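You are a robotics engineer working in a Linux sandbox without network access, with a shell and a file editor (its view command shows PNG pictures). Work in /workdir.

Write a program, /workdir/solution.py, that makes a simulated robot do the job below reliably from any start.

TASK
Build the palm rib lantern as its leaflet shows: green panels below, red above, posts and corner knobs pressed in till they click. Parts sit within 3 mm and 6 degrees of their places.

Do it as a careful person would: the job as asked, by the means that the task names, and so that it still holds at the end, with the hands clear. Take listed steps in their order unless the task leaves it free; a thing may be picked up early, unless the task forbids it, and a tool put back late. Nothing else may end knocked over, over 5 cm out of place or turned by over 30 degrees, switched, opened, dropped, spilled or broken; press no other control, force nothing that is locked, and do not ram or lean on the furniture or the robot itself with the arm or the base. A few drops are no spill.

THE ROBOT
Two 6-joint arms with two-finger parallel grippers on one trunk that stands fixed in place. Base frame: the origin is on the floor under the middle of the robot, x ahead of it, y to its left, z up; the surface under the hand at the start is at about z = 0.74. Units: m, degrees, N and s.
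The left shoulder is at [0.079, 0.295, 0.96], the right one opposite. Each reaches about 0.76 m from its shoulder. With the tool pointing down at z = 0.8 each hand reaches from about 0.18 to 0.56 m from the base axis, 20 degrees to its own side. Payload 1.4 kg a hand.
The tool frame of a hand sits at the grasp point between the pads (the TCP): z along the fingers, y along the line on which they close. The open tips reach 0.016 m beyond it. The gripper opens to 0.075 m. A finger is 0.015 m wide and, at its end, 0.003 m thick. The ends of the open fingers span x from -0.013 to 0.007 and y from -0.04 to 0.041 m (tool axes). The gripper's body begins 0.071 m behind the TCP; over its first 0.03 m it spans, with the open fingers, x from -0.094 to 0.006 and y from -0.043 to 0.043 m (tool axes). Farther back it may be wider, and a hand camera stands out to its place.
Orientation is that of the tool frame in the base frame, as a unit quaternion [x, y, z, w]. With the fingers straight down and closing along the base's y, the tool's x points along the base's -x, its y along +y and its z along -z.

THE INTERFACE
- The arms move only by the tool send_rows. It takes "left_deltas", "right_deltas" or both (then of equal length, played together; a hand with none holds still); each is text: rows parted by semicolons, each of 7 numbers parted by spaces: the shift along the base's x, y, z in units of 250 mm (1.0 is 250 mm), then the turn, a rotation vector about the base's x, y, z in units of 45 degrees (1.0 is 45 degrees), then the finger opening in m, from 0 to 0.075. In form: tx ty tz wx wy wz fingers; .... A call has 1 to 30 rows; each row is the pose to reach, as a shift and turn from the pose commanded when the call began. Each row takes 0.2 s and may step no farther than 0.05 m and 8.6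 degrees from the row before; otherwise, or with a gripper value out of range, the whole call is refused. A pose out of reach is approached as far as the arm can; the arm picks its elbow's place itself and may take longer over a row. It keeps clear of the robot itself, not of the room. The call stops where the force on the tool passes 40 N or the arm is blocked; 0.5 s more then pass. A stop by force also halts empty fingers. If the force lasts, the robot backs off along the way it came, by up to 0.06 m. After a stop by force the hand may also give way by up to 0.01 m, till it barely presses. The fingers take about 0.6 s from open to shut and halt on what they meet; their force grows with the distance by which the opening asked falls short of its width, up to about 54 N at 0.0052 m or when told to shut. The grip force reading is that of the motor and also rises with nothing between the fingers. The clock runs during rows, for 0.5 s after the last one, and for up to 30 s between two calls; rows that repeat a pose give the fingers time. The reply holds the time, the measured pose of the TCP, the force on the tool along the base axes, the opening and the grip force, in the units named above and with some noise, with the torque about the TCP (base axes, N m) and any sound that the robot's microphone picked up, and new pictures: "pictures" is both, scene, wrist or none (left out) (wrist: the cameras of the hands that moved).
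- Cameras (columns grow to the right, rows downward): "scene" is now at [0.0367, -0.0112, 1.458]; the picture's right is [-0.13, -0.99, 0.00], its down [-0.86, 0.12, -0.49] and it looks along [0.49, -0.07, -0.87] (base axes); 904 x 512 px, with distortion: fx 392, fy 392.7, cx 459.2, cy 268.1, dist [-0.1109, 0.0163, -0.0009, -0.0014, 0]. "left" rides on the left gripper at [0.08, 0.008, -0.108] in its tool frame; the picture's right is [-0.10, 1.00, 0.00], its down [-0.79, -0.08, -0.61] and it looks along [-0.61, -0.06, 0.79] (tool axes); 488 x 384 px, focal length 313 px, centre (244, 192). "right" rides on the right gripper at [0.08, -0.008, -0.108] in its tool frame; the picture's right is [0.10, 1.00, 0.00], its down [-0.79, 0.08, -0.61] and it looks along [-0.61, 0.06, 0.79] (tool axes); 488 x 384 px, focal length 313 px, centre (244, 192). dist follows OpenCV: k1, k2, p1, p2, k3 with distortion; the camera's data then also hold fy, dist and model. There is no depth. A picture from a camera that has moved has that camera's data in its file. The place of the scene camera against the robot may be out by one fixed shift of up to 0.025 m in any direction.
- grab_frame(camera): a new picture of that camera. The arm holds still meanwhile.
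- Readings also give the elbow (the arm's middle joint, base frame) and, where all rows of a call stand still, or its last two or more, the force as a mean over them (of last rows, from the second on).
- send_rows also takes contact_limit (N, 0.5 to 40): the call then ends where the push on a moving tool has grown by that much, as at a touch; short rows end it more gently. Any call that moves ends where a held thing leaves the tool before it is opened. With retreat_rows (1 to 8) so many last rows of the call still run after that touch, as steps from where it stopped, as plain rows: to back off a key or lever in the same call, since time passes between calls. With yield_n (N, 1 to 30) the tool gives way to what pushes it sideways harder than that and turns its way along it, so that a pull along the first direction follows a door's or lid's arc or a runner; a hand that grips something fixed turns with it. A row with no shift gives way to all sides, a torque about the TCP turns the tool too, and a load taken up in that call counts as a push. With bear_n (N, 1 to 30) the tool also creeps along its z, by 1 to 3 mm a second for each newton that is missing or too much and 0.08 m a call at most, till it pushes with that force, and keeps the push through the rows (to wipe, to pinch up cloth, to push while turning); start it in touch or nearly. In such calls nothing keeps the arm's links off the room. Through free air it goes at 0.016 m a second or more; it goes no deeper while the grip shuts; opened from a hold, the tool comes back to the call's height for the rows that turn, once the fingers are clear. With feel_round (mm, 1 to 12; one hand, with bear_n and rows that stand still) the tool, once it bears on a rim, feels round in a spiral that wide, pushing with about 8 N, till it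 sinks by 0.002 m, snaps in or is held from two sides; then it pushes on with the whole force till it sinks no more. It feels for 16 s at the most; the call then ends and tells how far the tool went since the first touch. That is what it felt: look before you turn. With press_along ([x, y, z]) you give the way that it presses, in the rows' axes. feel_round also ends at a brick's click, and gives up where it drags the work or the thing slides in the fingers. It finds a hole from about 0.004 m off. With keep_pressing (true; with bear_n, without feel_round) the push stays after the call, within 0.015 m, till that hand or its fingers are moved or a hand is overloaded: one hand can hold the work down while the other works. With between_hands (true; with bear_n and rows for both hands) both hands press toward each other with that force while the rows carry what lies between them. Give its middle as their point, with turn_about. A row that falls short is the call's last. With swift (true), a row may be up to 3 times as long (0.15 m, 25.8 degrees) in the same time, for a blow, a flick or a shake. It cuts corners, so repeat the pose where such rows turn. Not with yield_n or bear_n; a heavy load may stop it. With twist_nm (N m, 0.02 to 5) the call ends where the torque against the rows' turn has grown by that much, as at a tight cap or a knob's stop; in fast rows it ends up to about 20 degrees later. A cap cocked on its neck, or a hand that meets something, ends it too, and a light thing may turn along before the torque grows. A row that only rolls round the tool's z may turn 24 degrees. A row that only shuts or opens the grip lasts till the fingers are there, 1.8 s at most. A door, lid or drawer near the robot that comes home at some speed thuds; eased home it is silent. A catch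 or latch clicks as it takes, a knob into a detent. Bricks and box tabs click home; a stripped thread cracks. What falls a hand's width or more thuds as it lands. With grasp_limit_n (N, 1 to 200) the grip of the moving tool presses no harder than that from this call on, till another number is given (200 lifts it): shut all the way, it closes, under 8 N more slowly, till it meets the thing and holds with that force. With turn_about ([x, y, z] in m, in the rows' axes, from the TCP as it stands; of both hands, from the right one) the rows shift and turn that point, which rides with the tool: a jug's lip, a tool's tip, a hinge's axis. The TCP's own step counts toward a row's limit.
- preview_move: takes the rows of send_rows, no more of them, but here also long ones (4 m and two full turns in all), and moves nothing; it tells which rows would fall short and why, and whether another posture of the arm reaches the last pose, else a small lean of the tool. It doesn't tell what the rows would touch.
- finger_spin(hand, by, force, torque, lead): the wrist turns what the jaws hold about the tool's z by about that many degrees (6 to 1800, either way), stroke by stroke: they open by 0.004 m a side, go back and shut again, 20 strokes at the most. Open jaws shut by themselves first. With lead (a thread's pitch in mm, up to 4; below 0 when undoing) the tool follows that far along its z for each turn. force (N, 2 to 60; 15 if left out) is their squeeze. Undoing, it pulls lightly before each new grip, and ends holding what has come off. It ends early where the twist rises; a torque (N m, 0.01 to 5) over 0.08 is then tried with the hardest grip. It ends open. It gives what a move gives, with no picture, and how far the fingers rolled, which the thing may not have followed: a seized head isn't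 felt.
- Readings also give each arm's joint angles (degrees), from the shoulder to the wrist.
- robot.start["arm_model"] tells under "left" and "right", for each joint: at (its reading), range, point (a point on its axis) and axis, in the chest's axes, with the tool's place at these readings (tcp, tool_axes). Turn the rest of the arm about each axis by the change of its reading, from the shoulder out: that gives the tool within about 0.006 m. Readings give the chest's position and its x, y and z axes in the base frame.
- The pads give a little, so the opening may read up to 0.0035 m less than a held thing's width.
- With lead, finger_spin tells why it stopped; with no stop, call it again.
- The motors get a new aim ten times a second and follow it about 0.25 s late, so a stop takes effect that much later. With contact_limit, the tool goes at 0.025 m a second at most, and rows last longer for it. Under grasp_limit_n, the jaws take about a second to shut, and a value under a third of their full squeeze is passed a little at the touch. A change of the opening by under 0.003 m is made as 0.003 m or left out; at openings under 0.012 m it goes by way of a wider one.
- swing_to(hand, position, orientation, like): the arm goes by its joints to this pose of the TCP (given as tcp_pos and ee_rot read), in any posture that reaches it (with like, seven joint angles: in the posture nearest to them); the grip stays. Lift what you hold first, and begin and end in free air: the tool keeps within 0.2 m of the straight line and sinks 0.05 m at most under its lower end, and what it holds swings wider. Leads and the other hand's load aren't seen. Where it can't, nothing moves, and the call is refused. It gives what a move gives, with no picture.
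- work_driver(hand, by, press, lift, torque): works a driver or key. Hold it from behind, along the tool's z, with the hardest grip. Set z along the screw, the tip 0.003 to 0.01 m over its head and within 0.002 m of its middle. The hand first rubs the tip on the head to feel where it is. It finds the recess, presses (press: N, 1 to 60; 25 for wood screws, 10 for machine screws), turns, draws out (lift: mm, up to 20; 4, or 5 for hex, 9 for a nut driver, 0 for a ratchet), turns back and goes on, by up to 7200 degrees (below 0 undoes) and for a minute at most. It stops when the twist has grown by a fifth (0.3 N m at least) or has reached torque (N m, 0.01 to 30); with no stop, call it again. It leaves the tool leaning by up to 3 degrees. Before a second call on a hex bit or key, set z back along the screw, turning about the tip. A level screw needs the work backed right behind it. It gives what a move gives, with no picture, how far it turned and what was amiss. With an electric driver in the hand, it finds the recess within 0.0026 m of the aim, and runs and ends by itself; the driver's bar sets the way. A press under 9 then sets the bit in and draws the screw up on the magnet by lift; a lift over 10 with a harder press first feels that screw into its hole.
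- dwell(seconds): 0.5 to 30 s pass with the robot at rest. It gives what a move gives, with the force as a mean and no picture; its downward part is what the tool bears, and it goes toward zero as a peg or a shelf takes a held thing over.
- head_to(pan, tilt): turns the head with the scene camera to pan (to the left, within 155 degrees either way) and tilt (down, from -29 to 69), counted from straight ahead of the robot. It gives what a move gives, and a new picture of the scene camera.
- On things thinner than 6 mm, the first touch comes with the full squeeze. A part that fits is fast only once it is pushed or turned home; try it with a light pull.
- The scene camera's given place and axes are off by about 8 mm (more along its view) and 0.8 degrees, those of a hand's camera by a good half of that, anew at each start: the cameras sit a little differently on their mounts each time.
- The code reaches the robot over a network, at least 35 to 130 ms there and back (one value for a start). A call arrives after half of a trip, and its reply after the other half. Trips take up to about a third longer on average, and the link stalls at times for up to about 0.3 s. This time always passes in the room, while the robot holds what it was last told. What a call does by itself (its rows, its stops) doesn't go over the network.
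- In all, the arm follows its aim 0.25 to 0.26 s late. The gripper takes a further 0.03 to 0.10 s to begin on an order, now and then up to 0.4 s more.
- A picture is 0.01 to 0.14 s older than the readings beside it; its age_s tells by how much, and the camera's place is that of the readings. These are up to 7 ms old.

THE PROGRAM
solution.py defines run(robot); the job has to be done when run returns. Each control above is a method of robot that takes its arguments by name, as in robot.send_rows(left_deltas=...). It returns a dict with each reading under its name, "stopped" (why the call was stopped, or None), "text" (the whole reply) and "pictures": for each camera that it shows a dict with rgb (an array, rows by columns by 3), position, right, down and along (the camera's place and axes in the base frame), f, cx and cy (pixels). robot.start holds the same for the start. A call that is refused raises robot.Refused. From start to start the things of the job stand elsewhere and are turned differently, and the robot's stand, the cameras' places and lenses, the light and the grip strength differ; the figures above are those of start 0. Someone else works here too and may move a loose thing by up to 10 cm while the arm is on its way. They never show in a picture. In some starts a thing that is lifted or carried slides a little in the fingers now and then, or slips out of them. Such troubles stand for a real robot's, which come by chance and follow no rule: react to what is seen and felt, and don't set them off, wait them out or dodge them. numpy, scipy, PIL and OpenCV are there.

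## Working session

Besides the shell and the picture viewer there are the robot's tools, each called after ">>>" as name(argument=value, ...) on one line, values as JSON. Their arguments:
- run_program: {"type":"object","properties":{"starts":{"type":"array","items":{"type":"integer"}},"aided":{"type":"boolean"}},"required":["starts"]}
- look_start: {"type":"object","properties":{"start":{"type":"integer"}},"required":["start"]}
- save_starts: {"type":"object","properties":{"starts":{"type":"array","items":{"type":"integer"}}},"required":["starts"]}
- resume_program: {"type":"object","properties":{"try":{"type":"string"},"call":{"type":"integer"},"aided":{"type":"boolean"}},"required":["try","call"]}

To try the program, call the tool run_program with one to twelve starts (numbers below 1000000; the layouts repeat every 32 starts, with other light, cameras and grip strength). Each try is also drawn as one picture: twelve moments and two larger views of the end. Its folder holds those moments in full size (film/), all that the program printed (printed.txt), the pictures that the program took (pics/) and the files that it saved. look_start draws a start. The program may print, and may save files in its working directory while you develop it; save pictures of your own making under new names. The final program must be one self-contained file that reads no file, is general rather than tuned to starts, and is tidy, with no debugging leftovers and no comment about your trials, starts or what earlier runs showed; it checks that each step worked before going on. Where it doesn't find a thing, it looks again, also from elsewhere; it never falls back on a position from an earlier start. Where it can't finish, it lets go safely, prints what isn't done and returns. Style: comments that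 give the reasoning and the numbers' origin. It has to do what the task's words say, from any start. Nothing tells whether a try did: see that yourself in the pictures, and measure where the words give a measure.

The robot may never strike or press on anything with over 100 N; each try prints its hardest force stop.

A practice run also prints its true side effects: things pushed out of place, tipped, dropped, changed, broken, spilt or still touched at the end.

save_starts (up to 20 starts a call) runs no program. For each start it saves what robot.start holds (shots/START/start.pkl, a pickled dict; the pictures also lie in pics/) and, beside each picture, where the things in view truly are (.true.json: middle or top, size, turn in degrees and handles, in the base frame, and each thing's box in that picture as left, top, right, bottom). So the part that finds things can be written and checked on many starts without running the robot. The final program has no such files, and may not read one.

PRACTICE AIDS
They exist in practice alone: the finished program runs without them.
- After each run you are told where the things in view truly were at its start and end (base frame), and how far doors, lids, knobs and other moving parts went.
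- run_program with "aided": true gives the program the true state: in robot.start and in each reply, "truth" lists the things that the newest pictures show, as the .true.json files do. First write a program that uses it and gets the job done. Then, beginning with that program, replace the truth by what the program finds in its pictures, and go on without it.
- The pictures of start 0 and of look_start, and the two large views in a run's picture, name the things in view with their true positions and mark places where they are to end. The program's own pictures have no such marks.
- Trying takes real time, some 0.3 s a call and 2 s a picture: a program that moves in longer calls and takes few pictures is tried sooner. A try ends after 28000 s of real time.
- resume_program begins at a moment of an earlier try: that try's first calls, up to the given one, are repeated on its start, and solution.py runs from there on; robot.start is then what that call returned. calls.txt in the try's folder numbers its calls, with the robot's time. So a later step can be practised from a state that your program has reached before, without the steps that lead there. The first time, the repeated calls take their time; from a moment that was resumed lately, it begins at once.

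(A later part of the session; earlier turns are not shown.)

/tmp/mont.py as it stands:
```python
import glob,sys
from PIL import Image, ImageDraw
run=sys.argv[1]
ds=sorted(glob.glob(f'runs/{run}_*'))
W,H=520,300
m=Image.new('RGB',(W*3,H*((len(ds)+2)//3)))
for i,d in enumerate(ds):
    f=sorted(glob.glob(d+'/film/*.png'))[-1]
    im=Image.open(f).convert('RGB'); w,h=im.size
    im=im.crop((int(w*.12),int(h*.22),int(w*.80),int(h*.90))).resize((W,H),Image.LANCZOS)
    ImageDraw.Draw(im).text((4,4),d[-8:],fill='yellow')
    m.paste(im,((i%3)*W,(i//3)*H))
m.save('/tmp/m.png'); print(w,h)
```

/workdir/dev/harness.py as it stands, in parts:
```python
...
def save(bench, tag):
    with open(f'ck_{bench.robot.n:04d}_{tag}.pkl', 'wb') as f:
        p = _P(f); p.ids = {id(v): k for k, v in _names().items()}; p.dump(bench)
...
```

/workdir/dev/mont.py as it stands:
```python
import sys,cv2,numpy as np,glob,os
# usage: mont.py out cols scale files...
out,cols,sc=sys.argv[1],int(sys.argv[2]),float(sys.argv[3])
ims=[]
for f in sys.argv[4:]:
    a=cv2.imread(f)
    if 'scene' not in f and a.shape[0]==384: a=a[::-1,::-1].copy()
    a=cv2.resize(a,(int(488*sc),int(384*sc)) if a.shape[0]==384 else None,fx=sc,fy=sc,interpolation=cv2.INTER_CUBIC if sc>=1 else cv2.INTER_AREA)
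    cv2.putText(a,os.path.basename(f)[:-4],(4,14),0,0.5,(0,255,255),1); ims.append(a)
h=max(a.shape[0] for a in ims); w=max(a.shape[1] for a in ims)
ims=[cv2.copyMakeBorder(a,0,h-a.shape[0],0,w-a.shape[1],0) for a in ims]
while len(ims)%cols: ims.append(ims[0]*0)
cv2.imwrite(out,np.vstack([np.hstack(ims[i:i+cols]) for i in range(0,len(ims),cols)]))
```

View /tmp/m.png

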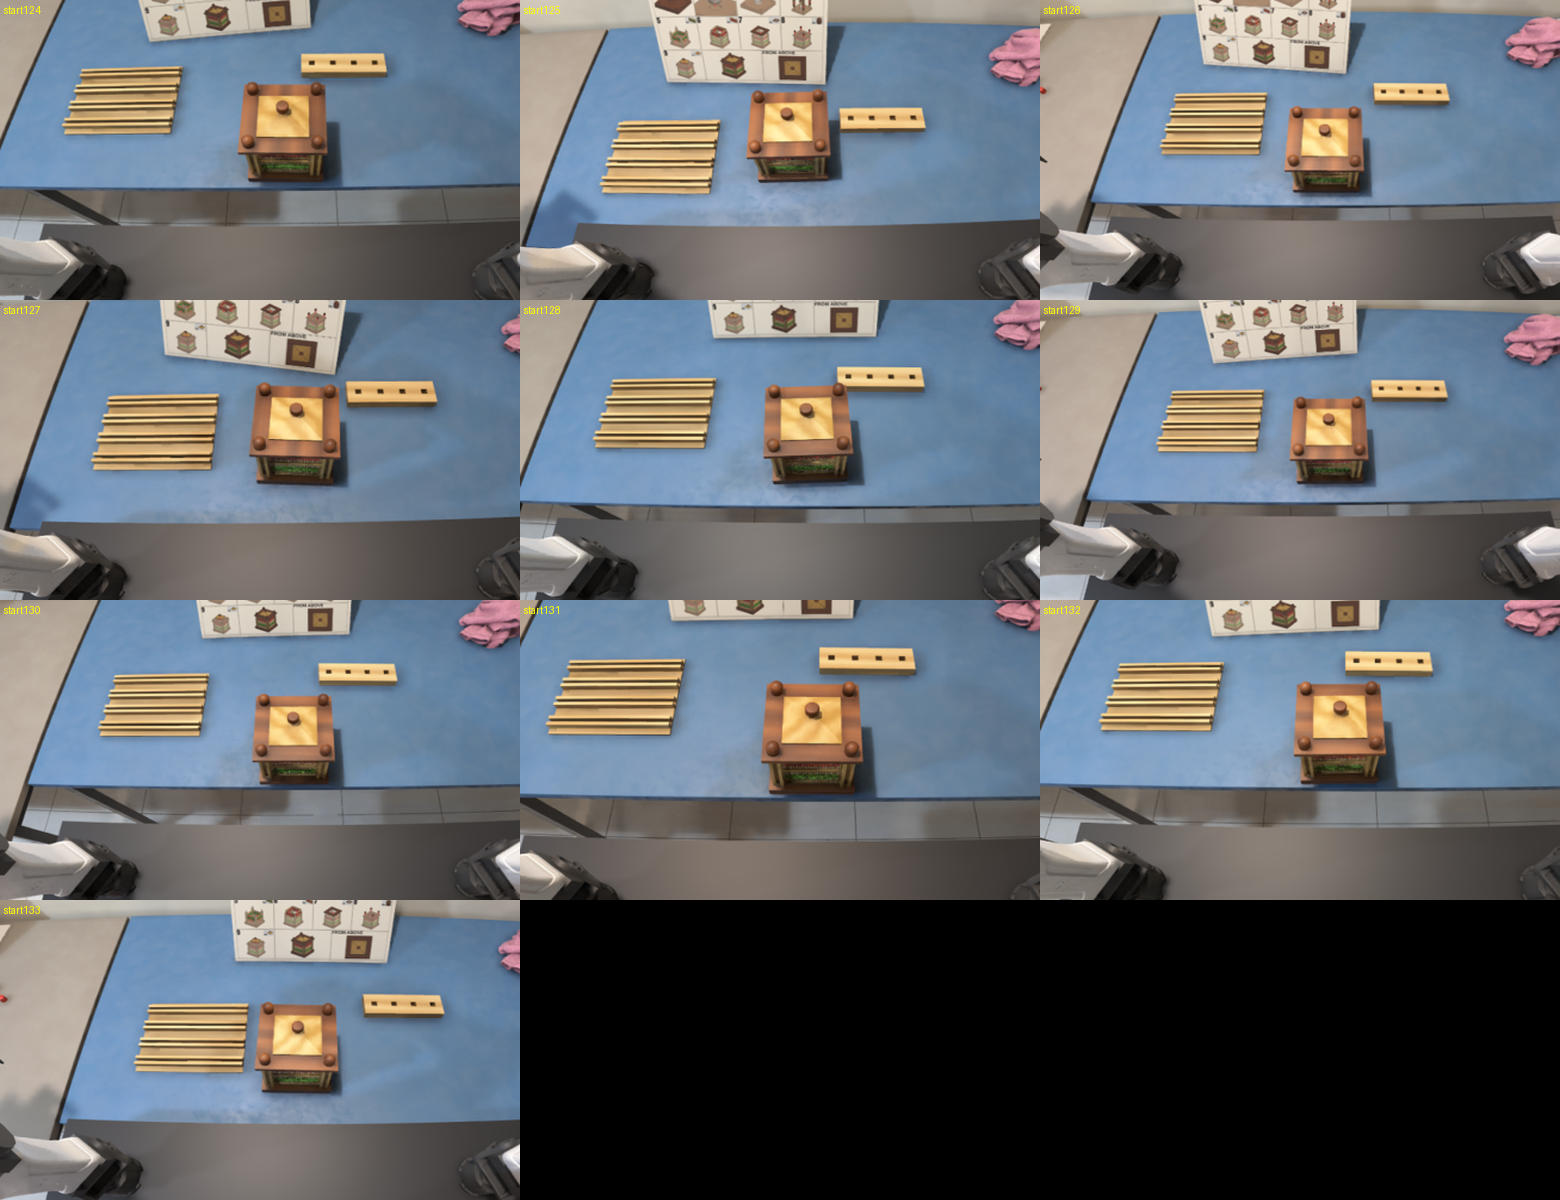

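>>> run_program(starts=[134,135,136,137,138,139,140,141,142,143], aided=false)

```text
start 134: the program ran to its end; ended at 2451 s after 808 calls; force stops 0; side effects: none; picture: runs/051_start134/film.png
truly, at the start (base frame, m): lantern base middle [0.54, -0.062, 0.752], turned -90.0 degrees; candle cup middle [0.326, -0.018, 0.751], turned 0.0 degrees; battery candle middle [0.263, -0.013, 0.771], turned -114.0 degrees; green woven panel middle [0.385, 0.269, 0.776], turned -90.0 degrees; green woven panel middle [0.435, 0.141, 0.776], turned -90.0 degrees; green woven panel middle [0.535, 0.269, 0.776], turned -90.0 degrees; green woven panel middle [0.485, 0.141, 0.776], turned -90.0 degrees; red woven panel middle [0.435, 0.269, 0.776], turned -90.0 degrees; red woven panel middle [0.385, 0.141, 0.776], turned -90.0 degrees; red woven panel middle [0.485, 0.269, 0.776], turned -90.0 degrees; red woven panel middle [0.535, 0.141, 0.776], turned -90.0 degrees; top frame middle [0.37, -0.398, 0.745], turned 123.0 degrees; lantern roof middle [0.319, -0.175, 0.765], turned -112.0 degrees; grooved post middle [0.55, -0.235, 0.829], turned -90.0 degrees; corner knob middle [0.444, 0.053, 0.752], turned 60.0 degrees; grooved post middle [0.55, -0.285, 0.829], turned -90.0 degrees
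truly, at the end (base frame, m): lantern base middle [0.356, -0.022, 0.752], turned -88.0 degrees; battery candle middle [0.356, -0.022, 0.791], turned -98.0 degrees; green woven panel middle [0.354, 0.036, 0.794], turned 2.0 degrees; green woven panel middle [0.414, -0.021, 0.794], turned -88.0 degrees; green woven panel middle [0.298, -0.025, 0.794], turned -88.0 degrees; green woven panel middle [0.358, -0.08, 0.794], turned 2.0 degrees; red woven panel middle [0.354, 0.036, 0.854], turned 2.0 degrees; red woven panel middle [0.414, -0.02, 0.854], turned -88.0 degrees; red woven panel middle [0.298, -0.024, 0.854], turned -88.0 degrees; red woven panel middle [0.359, -0.081, 0.854], turned 2.0 degrees; top frame middle [0.356, -0.022, 0.891], turned -178.0 degrees; lantern roof middle [0.356, -0.023, 0.913], turned -88.0 degrees; grooved post middle [0.416, -0.078, 0.829], turned -87.0 degrees; corner knob middle [0.412, 0.038, 0.908], turned 90.0 degrees; grooved post middle [0.412, 0.038, 0.829], turned -88.0 degrees; corner knob middle [0.3, -0.082, 0.908], turned -112.0 degrees
Trouble: the base is not where it was.
The lantern is built.

start 135: the program ran to its end; ended at 2287 s after 744 calls; force stops 0; side effects: none; picture: runs/051_start135/film.png
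truly, at the start (base frame, m): lantern base middle [0.383, -0.038, 0.752], turned -92.0 degrees; candle cup middle [0.262, 0.158, 0.751], turned 30.0 degrees; battery candle middle [0.307, -0.155, 0.771], turned -33.0 degrees; green woven panel middle [0.335, 0.269, 0.776], turned -90.0 degrees; green woven panel middle [0.385, 0.141, 0.776], turned -90.0 degrees; green woven panel middle [0.485, 0.269, 0.776], turned -90.0 degrees; green woven panel middle [0.435, 0.141, 0.776], turned -90.0 degrees; red woven panel middle [0.385, 0.269, 0.776], turned -90.0 degrees; red woven panel middle [0.335, 0.141, 0.776], turned -90.0 degrees; red woven panel middle [0.435, 0.269, 0.776], turned -90.0 degrees; red woven panel middle [0.485, 0.141, 0.776], turned -90.0 degrees; top frame middle [0.36, -0.468, 0.745], turned -81.0 degrees; lantern roof middle [0.381, -0.288, 0.765], turned -22.0 degrees; grooved post middle [0.5, -0.235, 0.829], turned -90.0 degrees; corner knob middle [0.528, 0.098, 0.752], turned -138.0 degrees; grooved post middle [0.5, -0.285, 0.829], turned -90.0 degrees
truly, at the end (base frame, m): lantern base middle [0.353, -0.023, 0.752], turned -87.0 degrees; green woven panel middle [0.355, -0.081, 0.794], turned 2.0 degrees; green woven panel middle [0.294, -0.025, 0.794], turned -87.0 degrees; red woven panel middle [0.349, 0.035, 0.854], turned 2.0 degrees; red woven panel middle [0.294, -0.026, 0.854], turned -88.0 degrees; red woven panel middle [0.356, -0.081, 0.854], turned -178.0 degrees; top frame middle [0.352, -0.023, 0.891], turned 2.0 degrees; lantern roof middle [0.352, -0.024, 0.913], turned 3.0 degrees; grooved post middle [0.413, -0.078, 0.829], turned -87.0 degrees; corner knob middle [0.292, 0.032, 0.908], turned 177.0 degrees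; grooved post middle [0.408, 0.037, 0.829], turned -87.0 degrees; corner knob middle [0.413, -0.078, 0.908], turned 125.0 degrees; grooved post middle [0.297, -0.084, 0.829], turned -87.0 degrees; corner knob middle [0.297, -0.084, 0.908], turned -128.0 degrees; grooved post middle [0.292, 0.032, 0.829], turned 3.0 degrees; corner knob middle [0.408, 0.037, 0.908], turned -169.0 degrees
The lantern is built.

start 136: the program ran to its end; ended at 2562 s after 844 calls; force stops 0; side effects: none; picture: runs/051_start136/film.png
truly, at the start (base frame, m): lantern base middle [0.518, 0.055, 0.752], turned 101.0 degrees; candle cup middle [0.373, 0.199, 0.751], turned 166.0 degrees; battery candle middle [0.636, -0.077, 0.771], turned 179.0 degrees; green woven panel middle [0.435, 0.369, 0.776], turned -90.0 degrees; green woven panel middle [0.485, 0.241, 0.776], turned -90.0 degrees; green woven panel middle [0.585, 0.369, 0.776], turned -90.0 degrees; green woven panel middle [0.535, 0.241, 0.776], turned -90.0 degrees; red woven panel middle [0.485, 0.369, 0.776], turned -90.0 degrees; red woven panel middle [0.435, 0.241, 0.776], turned -90.0 degrees; red woven panel middle [0.535, 0.369, 0.776], turned -90.0 degrees; red woven panel middle [0.585, 0.241, 0.776], turned -90.0 degrees; top frame middle [0.366, -0.368, 0.745], turned -173.0 degrees; lantern roof middle [0.412, -0.171, 0.765], turned -163.0 degrees; grooved post middle [0.6, -0.135, 0.829], turned -90.0 degrees; corner knob middle [0.655, -0.008, 0.752], turned 19.0 degrees; grooved post middle [0.6, -0.185, 0.829], turned -90.0 degrees
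truly, at the end (base frame, m): lantern base middle [0.36, 0.002, 0.752], turned 91.0 degrees; battery candle middle [0.359, 0.002, 0.791], turned 56.0 degrees; green woven panel middle [0.361, -0.056, 0.794], turned -179.0 degrees; green woven panel middle [0.417, 0.004, 0.794], turned -89.0 degrees; green woven panel middle [0.301, 0.001, 0.794], turned 91.0 degrees; green woven panel middle [0.358, 0.06, 0.794], turned 1.0 degrees; red woven panel middle [0.361, -0.057, 0.854], turned -179.0 degrees; red woven panel middle [0.417, 0.004, 0.854], turned -89.0 degrees; red woven panel middle [0.358, 0.061, 0.854], turned -179.0 degrees; red woven panel middle [0.302, 0.001, 0.854], turned -89.0 degrees; top frame middle [0.36, 0.002, 0.891], turned -89.0 degrees; lantern roof middle [0.36, 0.001, 0.913], turned -179.0 degrees; grooved post middle [0.303, -0.057, 0.829], turned -88.0 degrees; corner knob middle [0.3, 0.059, 0.908], turned 51.0 degrees; grooved post middle [0.3, 0.059, 0.829], turned 1.0 degrees; corner knob middle [0.419, -0.055, 0.908], turned 91.0 degrees
Trouble: the fingers stand 0 mm apart, so do not hold the candle.
The lantern is built.

start 137: the program ran to its end; ended at 2399 s after 804 calls; force stops 0; side effects: none; picture: runs/051_start137/film.png
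truly, at the start (base frame, m): lantern base middle [0.521, 0.059, 0.752], turned 29.0 degrees; candle cup middle [0.323, 0.332, 0.751], turned 117.0 degrees; battery candle middle [0.326, 0.206, 0.771], turned 137.0 degrees; green woven panel middle [0.385, 0.369, 0.776], turned -90.0 degrees; green woven panel middle [0.435, 0.241, 0.776], turned -90.0 degrees; green woven panel middle [0.535, 0.369, 0.776], turned -90.0 degrees; green woven panel middle [0.485, 0.241, 0.776], turned -90.0 degrees; red woven panel middle [0.435, 0.369, 0.776], turned -90.0 degrees; red woven panel middle [0.385, 0.241, 0.776], turned -90.0 degrees; red woven panel middle [0.485, 0.369, 0.776], turned -90.0 degrees; red woven panel middle [0.535, 0.241, 0.776], turned -90.0 degrees; top frame middle [0.439, -0.288, 0.745], turned -82.0 degrees; lantern roof middle [0.33, -0.043, 0.765], turned 64.0 degrees; grooved post middle [0.55, -0.135, 0.829], turned -90.0 degrees; corner knob middle [0.357, 0.124, 0.752], turned -119.0 degrees; grooved post middle [0.55, -0.185, 0.829], turned -90.0 degrees
truly, at the end (base frame, m): lantern base middle [0.354, 0.016, 0.752], turned 1.0 degrees; green woven panel middle [0.413, 0.018, 0.794], turned -89.0 degrees; green woven panel middle [0.296, 0.015, 0.794], turned 91.0 degrees; green woven panel middle [0.355, -0.041, 0.794], turned 2.0 degrees; red woven panel middle [0.356, -0.042, 0.854], turned -179.0 degrees; red woven panel middle [0.412, 0.017, 0.854], turned -89.0 degrees; red woven panel middle [0.353, 0.074, 0.854], turned -179.0 degrees; red woven panel middle [0.296, 0.015, 0.854], turned -89.0 degrees; top frame middle [0.353, 0.017, 0.891], turned 1.0 degrees; lantern roof middle [0.353, 0.016, 0.913], turned 1.0 degrees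; grooved post middle [0.413, -0.04, 0.829], turned -89.0 degrees; corner knob middle [0.413, -0.04, 0.908], turned -131.0 degrees; grooved post middle [0.411, 0.076, 0.829], turned 2.0 degrees; corner knob middle [0.297, -0.043, 0.908], turned -28.0 degrees; grooved post middle [0.297, -0.043, 0.829], turned 1.0 degrees; corner knob middle [0.411, 0.076, 0.908], turned 131.0 degrees
Trouble: the cup is not where it was.
The lantern is built.

start 138: the program ran to its end; ended at 2552 s after 838 calls; force stops 0; side effects: none; picture: runs/051_start138/film.png
truly, at the start (base frame, m): lantern base middle [0.492, 0.179, 0.752], turned 179.0 degrees; candle cup middle [0.269, 0.41, 0.751], turned 180.0 degrees; battery candle middle [0.247, 0.249, 0.771], turned 157.0 degrees; green woven panel middle [0.335, 0.469, 0.776], turned -90.0 degrees; green woven panel middle [0.385, 0.341, 0.776], turned -90.0 degrees; green woven panel middle [0.485, 0.469, 0.776], turned -90.0 degrees; green woven panel middle [0.435, 0.341, 0.776], turned -90.0 degrees; red woven panel middle [0.385, 0.469, 0.776], turned -90.0 degrees; red woven panel middle [0.335, 0.341, 0.776], turned -90.0 degrees; red woven panel middle [0.435, 0.469, 0.776], turned -90.0 degrees; red woven panel middle [0.485, 0.341, 0.776], turned -90.0 degrees; top frame middle [0.328, -0.228, 0.745], turned 170.0 degrees; lantern roof middle [0.4, 0.014, 0.765], turned -116.0 degrees; grooved post middle [0.5, -0.035, 0.829], turned -90.0 degrees; corner knob middle [0.339, 0.169, 0.752], turned 153.0 degrees; grooved post middle [0.5, -0.085, 0.829], turned -90.0 degrees
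truly, at the end (base frame, m): lantern base middle [0.351, 0.033, 0.752], turned -180.0 degrees; candle cup middle [0.351, 0.034, 0.767], turned 75.0 degrees; battery candle middle [0.352, 0.034, 0.791], turned 158.0 degrees; green woven panel middle [0.409, 0.034, 0.794], turned 91.0 degrees; green woven panel middle [0.352, -0.025, 0.794], turned -179.0 degrees; green woven panel middle [0.294, 0.033, 0.794], turned 90.0 degrees; green woven panel middle [0.35, 0.092, 0.794], turned -180.0 degrees; red woven panel middle [0.351, 0.091, 0.854], turned -180.0 degrees; red woven panel middle [0.294, 0.033, 0.854], turned 90.0 degrees; top frame middle [0.351, 0.033, 0.891], turned -89.0 degrees; lantern roof middle [0.35, 0.033, 0.913], turned -90.0 degrees; corner knob middle [0.294, -0.025, 0.908], turned 105.0 degrees; grooved post middle [0.409, 0.092, 0.829], turned 1.0 degrees; corner knob middle [0.293, 0.091, 0.908], turned 112.0 degrees; grooved post middle [0.294, -0.025, 0.829], turned 0.0 degrees; corner knob middle [0.41, -0.024, 0.908], turned -80.0 degrees
Trouble: the knob is not where it was.
The lantern is built.

start 139: the program ran to its end; ended at 2281 s after 754 calls; force stops 0; side effects: none; picture: runs/051_start139/film.png
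truly, at the start (base frame, m): lantern base middle [0.504, 0.01, 0.752], turned 18.0 degrees; candle cup middle [0.413, -0.176, 0.751], turned -12.0 degrees; battery candle middle [0.351, 0.104, 0.771], turned -91.0 degrees; green woven panel middle [0.385, 0.369, 0.776], turned -90.0 degrees; green woven panel middle [0.435, 0.241, 0.776], turned -90.0 degrees; green woven panel middle [0.535, 0.369, 0.776], turned -90.0 degrees; green woven panel middle [0.485, 0.241, 0.776], turned -90.0 degrees; red woven panel middle [0.435, 0.369, 0.776], turned -90.0 degrees; red woven panel middle [0.385, 0.241, 0.776], turned -90.0 degrees; red woven panel middle [0.485, 0.369, 0.776], turned -90.0 degrees; red woven panel middle [0.535, 0.241, 0.776], turned -90.0 degrees; top frame middle [0.365, -0.351, 0.745], turned 32.0 degrees; lantern roof middle [0.334, -0.063, 0.765], turned -106.0 degrees; grooved post middle [0.55, -0.135, 0.829], turned -90.0 degrees; corner knob middle [0.582, 0.169, 0.752], turned -50.0 degrees; grooved post middle [0.55, -0.185, 0.829], turned -90.0 degrees
truly, at the end (base frame, m): lantern base middle [0.339, -0.024, 0.752], turned 1.0 degrees; battery candle middle [0.338, -0.023, 0.791], turned -105.0 degrees; green woven panel middle [0.337, 0.034, 0.794], turned -179.0 degrees; green woven panel middle [0.396, -0.023, 0.794], turned -89.0 degrees; green woven panel middle [0.28, -0.025, 0.794], turned 91.0 degrees; green woven panel middle [0.34, -0.082, 0.794], turned 1.0 degrees; red woven panel middle [0.34, -0.082, 0.854], turned -179.0 degrees; red woven panel middle [0.397, -0.023, 0.854], turned -89.0 degrees; red woven panel middle [0.337, 0.035, 0.854], turned -179.0 degrees; red woven panel middle [0.281, -0.025, 0.854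], turned -88.0 degrees; top frame middle [0.338, -0.023, 0.891], turned 91.0 degrees; lantern roof middle [0.338, -0.024, 0.913], turned -179.0 degrees; grooved post middle [0.398, -0.08, 0.829], turned -88.0 degrees; corner knob middle [0.282, -0.083, 0.908], turned -92.0 degrees; grooved post middle [0.395, 0.036, 0.829], turned -88.0 degrees; corner knob middle [0.395, 0.036, 0.908], turned -108.0 degrees
The lantern is built.

start 140: the program ran to its end; ended at 2456 s after 808 calls; force stops 0; side effects: none; picture: runs/051_start140/film.png
truly, at the start (base frame, m): lantern base middle [0.387, -0.045, 0.752], turned -79.0 degrees; candle cup middle [0.559, 0.056, 0.751], turned 132.0 degrees; battery candle middle [0.217, -0.043, 0.771], turned -162.0 degrees; green woven panel middle [0.335, 0.269, 0.776], turned -90.0 degrees; green woven panel middle [0.385, 0.141, 0.776], turned -90.0 degrees; green woven panel middle [0.485, 0.269, 0.776], turned -90.0 degrees; green woven panel middle [0.435, 0.141, 0.776], turned -90.0 degrees; red woven panel middle [0.385, 0.269, 0.776], turned -90.0 degrees; red woven panel middle [0.335, 0.141, 0.776], turned -90.0 degrees; red woven panel middle [0.435, 0.269, 0.776], turned -90.0 degrees; red woven panel middle [0.485, 0.141, 0.776], turned -90.0 degrees; top frame middle [0.306, -0.501, 0.745], turned -25.0 degrees; lantern roof middle [0.297, -0.326, 0.765], turned -4.0 degrees; grooved post middle [0.5, -0.235, 0.829], turned -90.0 degrees; corner knob middle [0.441, -0.178, 0.752], turned 58.0 degrees; grooved post middle [0.5, -0.285, 0.829], turned -90.0 degrees
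truly, at the end (base frame, m): lantern base middle [0.352, -0.04, 0.752], turned -89.0 degrees; battery candle middle [0.352, -0.039, 0.791], turned -131.0 degrees; green woven panel middle [0.353, -0.098, 0.794], turned -179.0 degrees; green woven panel middle [0.351, 0.018, 0.794], turned 1.0 degrees; green woven panel middle [0.294, -0.041, 0.794], turned -89.0 degrees; green woven panel middle [0.41, -0.038, 0.794], turned -89.0 degrees; red woven panel middle [0.354, -0.098, 0.854], turned 1.0 degrees; red woven panel middle [0.41, -0.04, 0.854], turned -89.0 degrees; red woven panel middle [0.295, -0.041, 0.854], turned -89.0 degrees; red woven panel middle [0.352, 0.018, 0.854], turned 1.0 degrees; top frame middle [0.352, -0.04, 0.891], turned 91.0 degrees; lantern roof middle [0.352, -0.04, 0.913], turned 1.0 degrees; grooved post middle [0.409, 0.019, 0.829], turned -89.0 degrees; corner knob middle [0.411, -0.097, 0.908], turned 73.0 degrees; grooved post middle [0.411, -0.097, 0.829], turned -88.0 degrees; corner knob middle [0.409, 0.019, 0.908], turned -171.0 degrees
Trouble: the cup is not where it was.
The lantern is built.

start 141: the program ran to its end; ended at 2524 s after 845 calls; force stops 0; side effects: none; picture: runs/051_start141/film.png
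truly, at the start (base frame, m): lantern base middle [0.481, 0.12, 0.752], turned -11.0 degrees; candle cup middle [0.242, 0.143, 0.751], turned -157.0 degrees; battery candle middle [0.268, 0.294, 0.771], turned -3.0 degrees; green woven panel middle [0.335, 0.419, 0.776], turned -90.0 degrees; green woven panel middle [0.385, 0.291, 0.776], turned -90.0 degrees; green woven panel middle [0.485, 0.419, 0.776], turned -90.0 degrees; green woven panel middle [0.435, 0.291, 0.776], turned -90.0 degrees; red woven panel middle [0.385, 0.419, 0.776], turned -90.0 degrees; red woven panel middle [0.335, 0.291, 0.776], turned -90.0 degrees; red woven panel middle [0.435, 0.419, 0.776], turned -90.0 degrees; red woven panel middle [0.485, 0.291, 0.776], turned -90.0 degrees; top frame middle [0.372, -0.225, 0.745], turned -10.0 degrees; lantern roof middle [0.276, -0.063, 0.765], turned 179.0 degrees; grooved post middle [0.5, -0.085, 0.829], turned -90.0 degrees; corner knob middle [0.381, -0.021, 0.752], turned 23.0 degrees; grooved post middle [0.5, -0.135, 0.829], turned -90.0 degrees
truly, at the end (base frame, m): lantern base middle [0.355, 0.007, 0.752], turned 1.0 degrees; battery candle middle [0.356, 0.007, 0.791], turned -91.0 degrees; green woven panel middle [0.354, 0.066, 0.794], turned 1.0 degrees; green woven panel middle [0.297, 0.006, 0.794], turned -89.0 degrees; red woven panel middle [0.355, 0.065, 0.854], turned 1.0 degrees; red woven panel middle [0.296, 0.007, 0.854], turned 91.0 degrees; top frame middle [0.355, 0.007, 0.891], turned 91.0 degrees; lantern roof middle [0.354, 0.008, 0.913], turned -179.0 degrees; corner knob middle [0.296, 0.065, 0.908], turned 36.0 degrees; grooved post middle [0.412, 0.066, 0.829], turned 0.0 degrees; corner knob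 middle [0.412, 0.066, 0.908], turned 78.0 degrees; grooved post middle [0.298, -0.051, 0.829], turned 1.0 degrees; corner knob middle [0.298, -0.051, 0.908], turned 35.0 degrees; grooved post middle [0.296, 0.065, 0.829], turned 1.0 degrees; corner knob middle [0.414, -0.05, 0.908], turned -80.0 degrees
The lantern is built.

start 142: the program ran to its end; ended at 2456 s after 834 calls; force stops 0; side effects: none; picture: runs/051_start142/film.png
truly, at the start (base frame, m): lantern base middle [0.406, 0.066, 0.752], turned -177.0 degrees; candle cup middle [0.192, 0.076, 0.751], turned 100.0 degrees; battery candle middle [0.206, 0.368, 0.771], turned -179.0 degrees; green woven panel middle [0.285, 0.369, 0.776], turned -90.0 degrees; green woven panel middle [0.335, 0.241, 0.776], turned -90.0 degrees; green woven panel middle [0.435, 0.369, 0.776], turned -90.0 degrees; green woven panel middle [0.385, 0.241, 0.776], turned -90.0 degrees; red woven panel middle [0.335, 0.369, 0.776], turned -90.0 degrees; red woven panel middle [0.285, 0.241, 0.776], turned -90.0 degrees; red woven panel middle [0.385, 0.369, 0.776], turned -90.0 degrees; red woven panel middle [0.435, 0.241, 0.776], turned -90.0 degrees; top frame middle [0.315, -0.411, 0.745], turned 156.0 degrees; lantern roof middle [0.243, -0.106, 0.765], turned -165.0 degrees; grooved post middle [0.45, -0.135, 0.829], turned -90.0 degrees; corner knob middle [0.587, -0.362, 0.752], turned -56.0 degrees; grooved post middle [0.45, -0.185, 0.829], turned -90.0 degrees
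truly, at the end (base frame, m): lantern base middle [0.319, 0.02, 0.752], turned -179.0 degrees; green woven panel middle [0.26, 0.02, 0.794], turned 91.0 degrees; red woven panel middle [0.261, 0.02, 0.854], turned -89.0 degrees; top frame middle [0.319, 0.021, 0.891], turned -89.0 degrees; lantern roof middle [0.318, 0.021, 0.913], turned -179.0 degrees; corner knob middle [0.26, 0.078, 0.908], turned 3.0 degrees; corner knob middle [0.261, -0.038, 0.908], turned -37.0 degrees; grooved post middle [0.261, -0.038, 0.829], turned 1.0 degrees; corner knob middle [0.376, 0.079, 0.908], turned -168.0 degrees; grooved post middle [0.26, 0.078, 0.829], turned 1.0 degrees; corner knob middle [0.377, -0.037, 0.908], turned -54.0 degrees
The lantern is built.

start 143: the program ran to its end; ended at 2277 s after 746 calls; force stops 0; side effects: none; picture: runs/051_start143/film.png
truly, at the start (base frame, m): lantern base middle [0.401, -0.026, 0.752], turned 92.0 degrees; candle cup middle [0.249, -0.25, 0.751], turned 156.0 degrees; battery candle middle [0.284, 0.166, 0.771], turned 10.0 degrees; green woven panel middle [0.335, 0.269, 0.776], turned -90.0 degrees; green woven panel middle [0.385, 0.141, 0.776], turned -90.0 degrees; green woven panel middle [0.485, 0.269, 0.776], turned -90.0 degrees; green woven panel middle [0.435, 0.141, 0.776], turned -90.0 degrees; red woven panel middle [0.385, 0.269, 0.776], turned -90.0 degrees; red woven panel middle [0.335, 0.141, 0.776], turned -90.0 degrees; red woven panel middle [0.435, 0.269, 0.776], turned -90.0 degrees; red woven panel middle [0.485, 0.141, 0.776], turned -90.0 degrees; top frame middle [0.365, -0.463, 0.745], turned 46.0 degrees; lantern roof middle [0.349, -0.189, 0.765], turned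 4.0 degrees; grooved post middle [0.5, -0.235, 0.829], turned -90.0 degrees; corner knob middle [0.355, -0.267, 0.752], turned 167.0 degrees; grooved post middle [0.5, -0.285, 0.829], turned -90.0 degrees
truly, at the end (base frame, m): lantern base middle [0.358, -0.026, 0.752], turned 92.0 degrees; green woven panel middle [0.36, -0.083, 0.794], turned -178.0 degrees; green woven panel middle [0.3, -0.028, 0.794], turned -88.0 degrees; red woven panel middle [0.355, 0.033, 0.854], turned 2.0 degrees; red woven panel middle [0.416, -0.024, 0.854], turned -88.0 degrees; red woven panel middle [0.3, -0.028, 0.854], turned -88.0 degrees; red woven panel middle [0.36, -0.084, 0.854], turned 2.0 degrees; top frame middle [0.358, -0.026, 0.891], turned -178.0 degrees; lantern roof middle [0.358, -0.026, 0.913], turned 2.0 degrees; grooved post middle [0.418, -0.082, 0.829], turned -88.0 degrees; corner knob middle [0.414, 0.034, 0.908], turned -148.0 degrees; grooved post middle [0.414, 0.034, 0.829], turned -88.0 degrees; corner knob middle [0.298, 0.03, 0.908], turned 142.0 degrees; grooved post middle [0.302, -0.086, 0.829], turned -88.0 degrees; corner knob middle [0.302, -0.086, 0.908], turned 111.0 degrees; grooved post middle [0.298, 0.03, 0.829], turned 2.0 degrees
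The lantern is built.
```

```bash
cd /workdir && md5sum solution.py runs/051_start143/solution.py && python3 /tmp/mont.py 051 && cp /tmp/m.png /tmp/ends.png && grep -H Trouble runs/049_*/printed.txt runs/050_*/printed.txt runs/051_*/printed.txt | cut -c6-; cat runs/049_*/printed.txt runs/050_*/printed.txt runs/051_*/printed.txt | grep -v Trouble | sort | uniq -c; for s in 134 136 137 138 140; do echo "== $s"; grep dwell runs/051_start$s/calls.txt | tr '\n' ';'; echo; done
```

```text
543c07c9aa3766781c78197c4f8e8a29  solution.py
543c07c9aa3766781c78197c4f8e8a29  runs/051_start143/solution.py
640 400
049_start112/printed.txt:Trouble: the knob is not where it was.
049_start113/printed.txt:Trouble: the knob has been moved.
049_start116/printed.txt:Trouble: the knob is not where it was.
049_start117/printed.txt:Trouble: the knob is not where it was.
049_start121/printed.txt:Trouble: the knob is not where it was.
049_start122/printed.txt:Trouble: the fingers stand 0 mm apart, so do not hold the top frame.
049_start122/printed.txt:Trouble: the fingers stand 0 mm apart, so do not hold the roof.
050_start125/printed.txt:Trouble: the base is not where it was.
050_start128/printed.txt:Trouble: the cup is not where it was.
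050_start131/printed.txt:Trouble: the top frame is not where it was.
051_start134/printed.txt:Trouble: the base is not where it was.
051_start136/printed.txt:Trouble: the fingers stand 0 mm apart, so do not hold the candle.
051_start137/printed.txt:Trouble: the cup is not where it was.
051_start138/printed.txt:Trouble: the knob is not where it was.
051_start140/printed.txt:Trouble: the cup is not where it was.
     32 The lantern is built.
== 134
109 280.4 s dwell;320 890.4 s dwell;
== 136
70 185.6 s dwell;111 270.4 s dwell;439 1326.5 s dwell;533 1613.9 s dwell;592 1814.8 s dwell;769 2352.9 s dwell;
== 137
120 304.5 s dwell;424 1228.8 s dwell;
== 138
67 182.2 s dwell;341 997.1 s dwell;455 1379.4 s dwell;694 2125.4 s dwell;763 2346.9 s dwell;
== 140
102 250.9 s dwell;258 707.2 s dwell;267 735.0 s dwell;759 2314.5 s dwell;
```

View /tmp/ends.png

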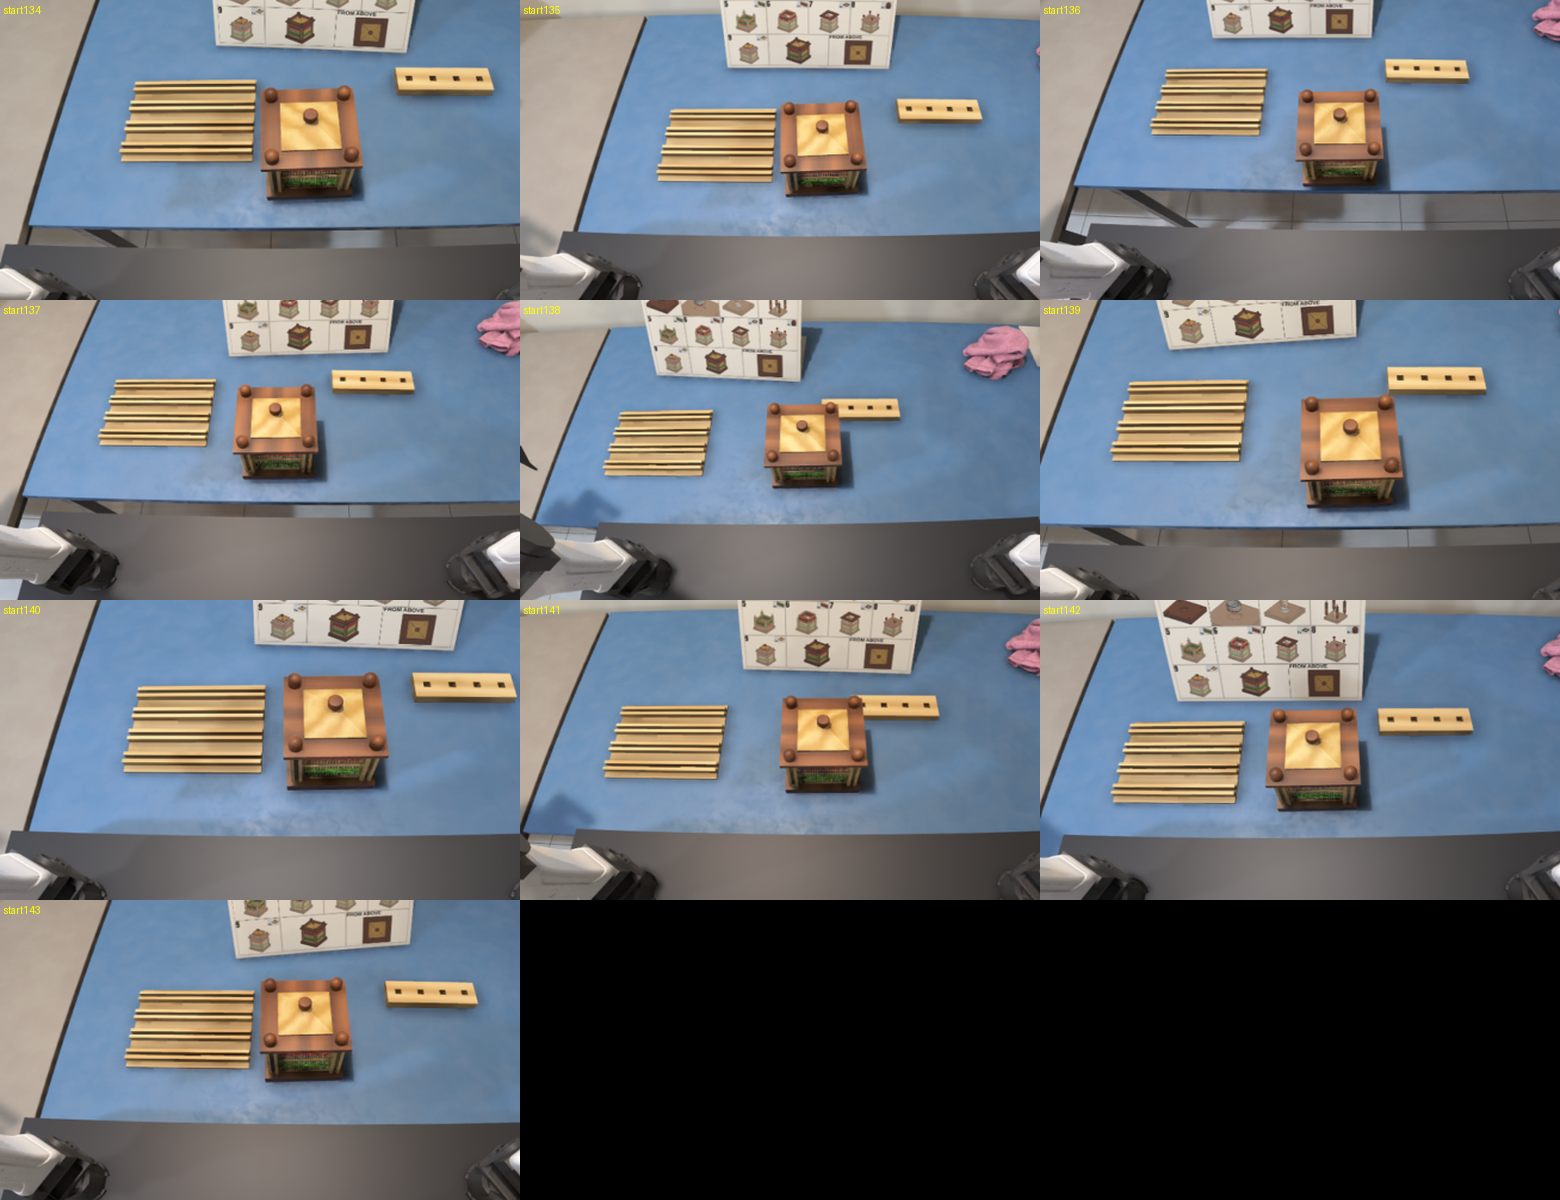

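```bash
cd /workdir && python3 - <<'E'
import glob,os
from PIL import Image, ImageDraw
def pics(s):
    d=glob.glob(f'runs/05[01]_start{s}')[0]
    calls=[l.split() for l in open(d+'/calls.txt')]
    shots=[(int(c[0]),float(c[1])) for c in calls if c[3] in('grab_frame','head_to')]
    fs=[f for f in sorted(glob.glob(d+'/pics/*.png')) if not os.path.basename(f).startswith('000')]
    assert len(fs)==len(shots)
    return list(zip(shots,fs))
def show(items,cols,W,H,out):
    m=Image.new('RGB',(W*cols,H*((len(items)+cols-1)//cols)))
    for i,(lab,f) in enumerate(items):
        im=Image.open(f).convert('RGB')
        if 'scene' in f: im=im.crop((150,110,750,450))
        im=im.resize((W,H),Image.LANCZOS); ImageDraw.Draw(im).text((4,4),lab,fill='yellow')
        m.paste(im,((i%cols)*W,(i//cols)*H))
    m.save(out)
items=[]
for s,c in ((125,48),(128,85),(131,90),(134,109),(137,120),(138,67),(140,102)):
    p=pics(s)
    before=[x for x in p if x[0][0]<c and 'scene' in x[1]][-1]
    at=[x for x in p if x[0][0]>c][0]
    after=[x for x in p if x[0][0]>c and 'scene' in x[1]][0]
    items+=[(f'{s}: {k} {t}s',f) for (k,t),f in (before,at,after)]
show(items,3,420,238,'/tmp/a.png')
p=pics(136)
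sc=[x for x in p if 'scene' in x[1] and 100<x[0][1]<700]
print([x[0] for x in sc])
show([(f'136: {k} {t}s',f) for (k,t),f in sc[:12]],4,390,221,'/tmp/b.png')
E
```

```text
[(37, 115.8), (38, 117.5), (58, 158.3), (80, 203.7), (97, 244.1), (98, 244.4), (130, 325.2), (131, 325.5), (149, 374.9), (193, 533.4), (194, 533.7), (229, 643.8)]
```

View /tmp/a.png

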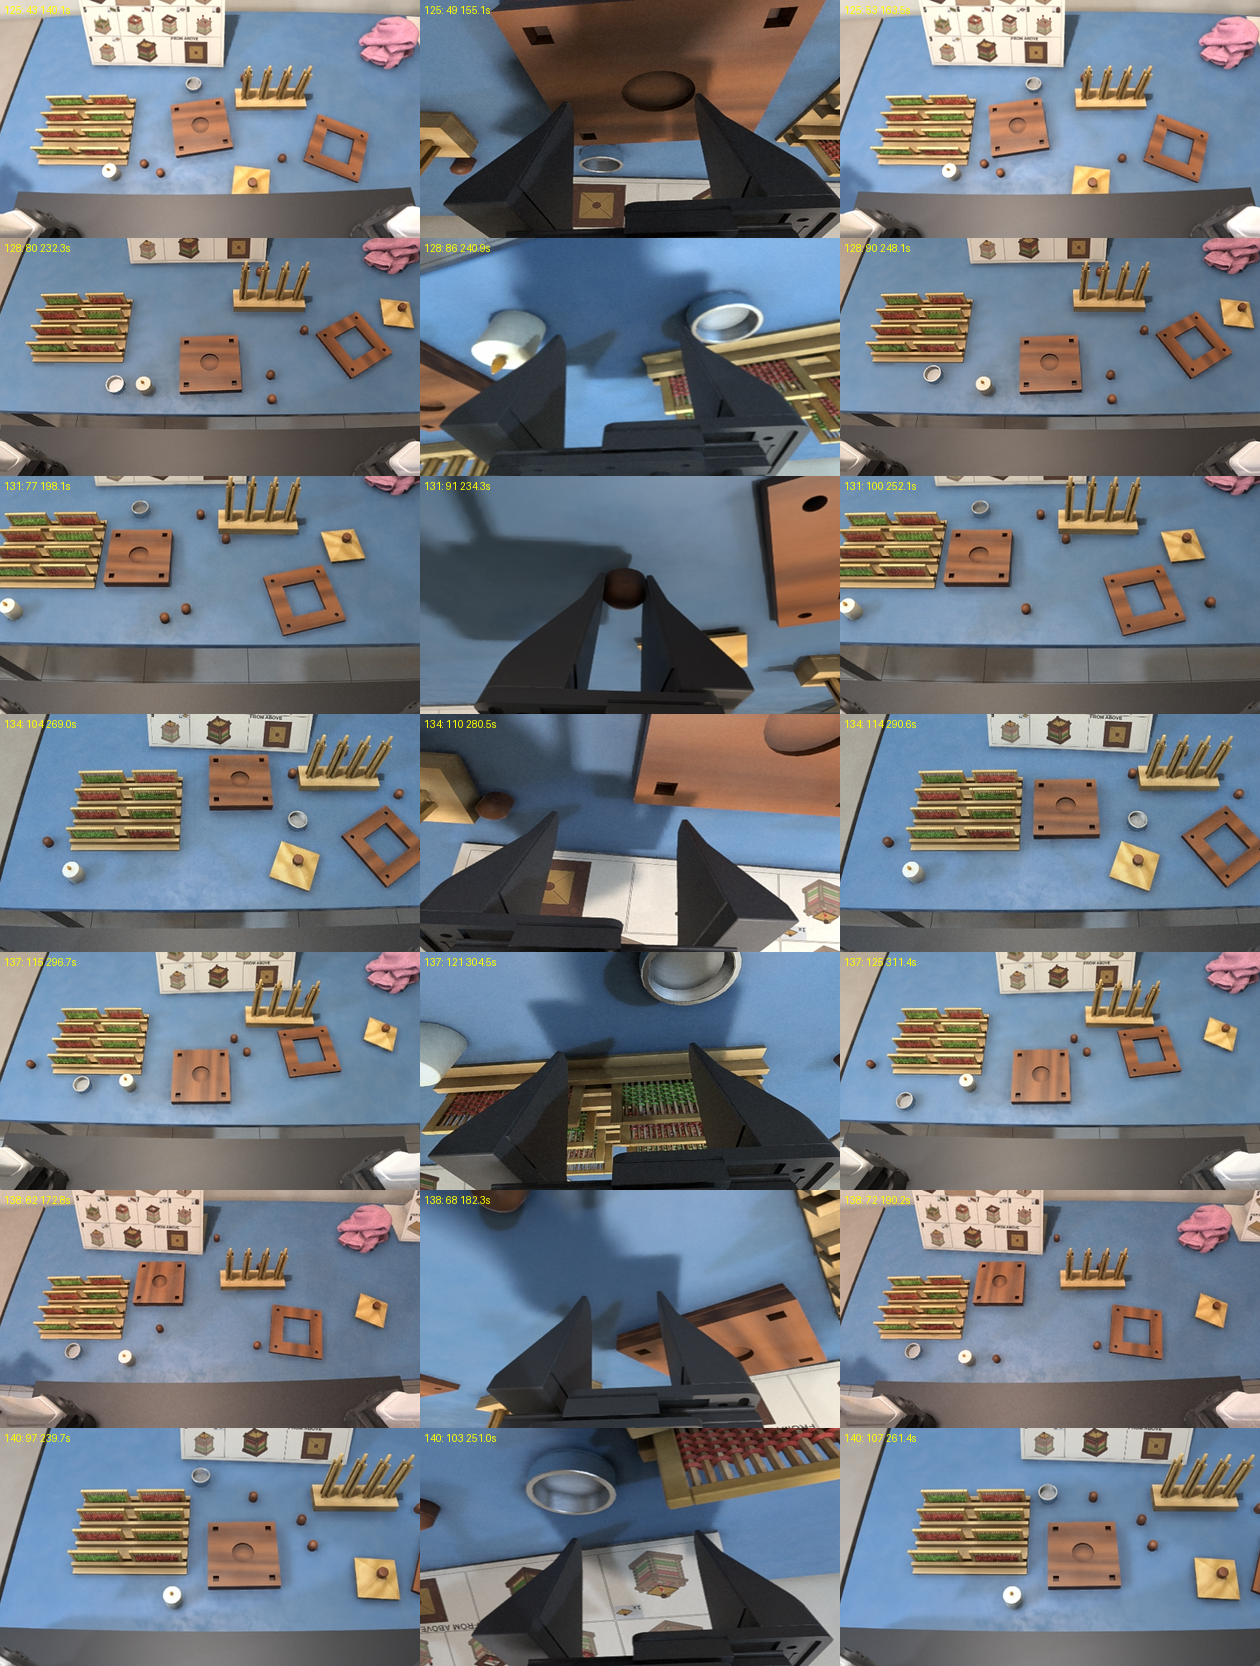

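View /tmp/b.png

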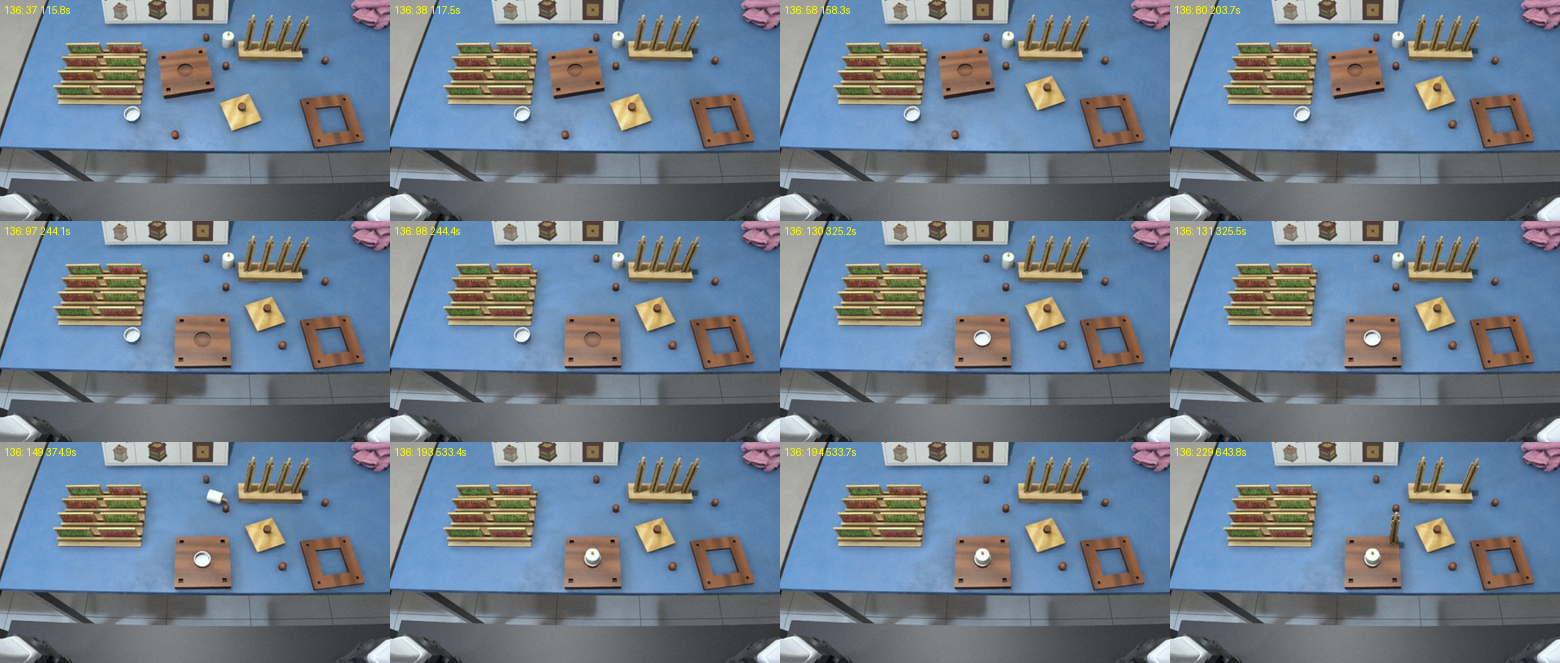

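```bash
cd /workdir && python3 - <<'E'
import glob,os
from PIL import Image, ImageDraw
d='runs/050_start131'
calls=[l.split() for l in open(d+'/calls.txt')]
shots=[(int(c[0]),float(c[1])) for c in calls if c[3] in('grab_frame','head_to')]
fs=[f for f in sorted(glob.glob(d+'/pics/*.png')) if not os.path.basename(f).startswith('000')]
p=list(zip(shots,fs)); c=653
sel=[[x for x in p if x[0][0]<c and 'scene' in x[1]][-1],[x for x in p if x[0][0]>c][0],[x for x in p if x[0][0]>c and 'scene' in x[1]][0]]
m=Image.new('RGB',(1500,283))
for i,((k,t),f) in enumerate(sel):
    im=Image.open(f).convert('RGB')
    if 'scene' in f: im=im.crop((150,110,750,450))
    im=im.resize((500,283),Image.LANCZOS); ImageDraw.Draw(im).text((4,4),f'{k} {t}s',fill='yellow'); m.paste(im,(500*i,0))
m.save('/tmp/a.png')
E
md5sum solution.py; tail -12 solution.py
```

```text
543c07c9aa3766781c78197c4f8e8a29  solution.py
        print("Not done: " + "; ".join(self.faults) + "." if self.faults else "The lantern is built.")


def run(robot):
    job = Job(robot)
    try:
        job.prepare()
        job.place_base()
        job.build()
    except Exception as trouble:  # whatever has gone wrong, the hands must let go and get clear
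        print(f"Giving up: {trouble}.")
    job.finish()
```

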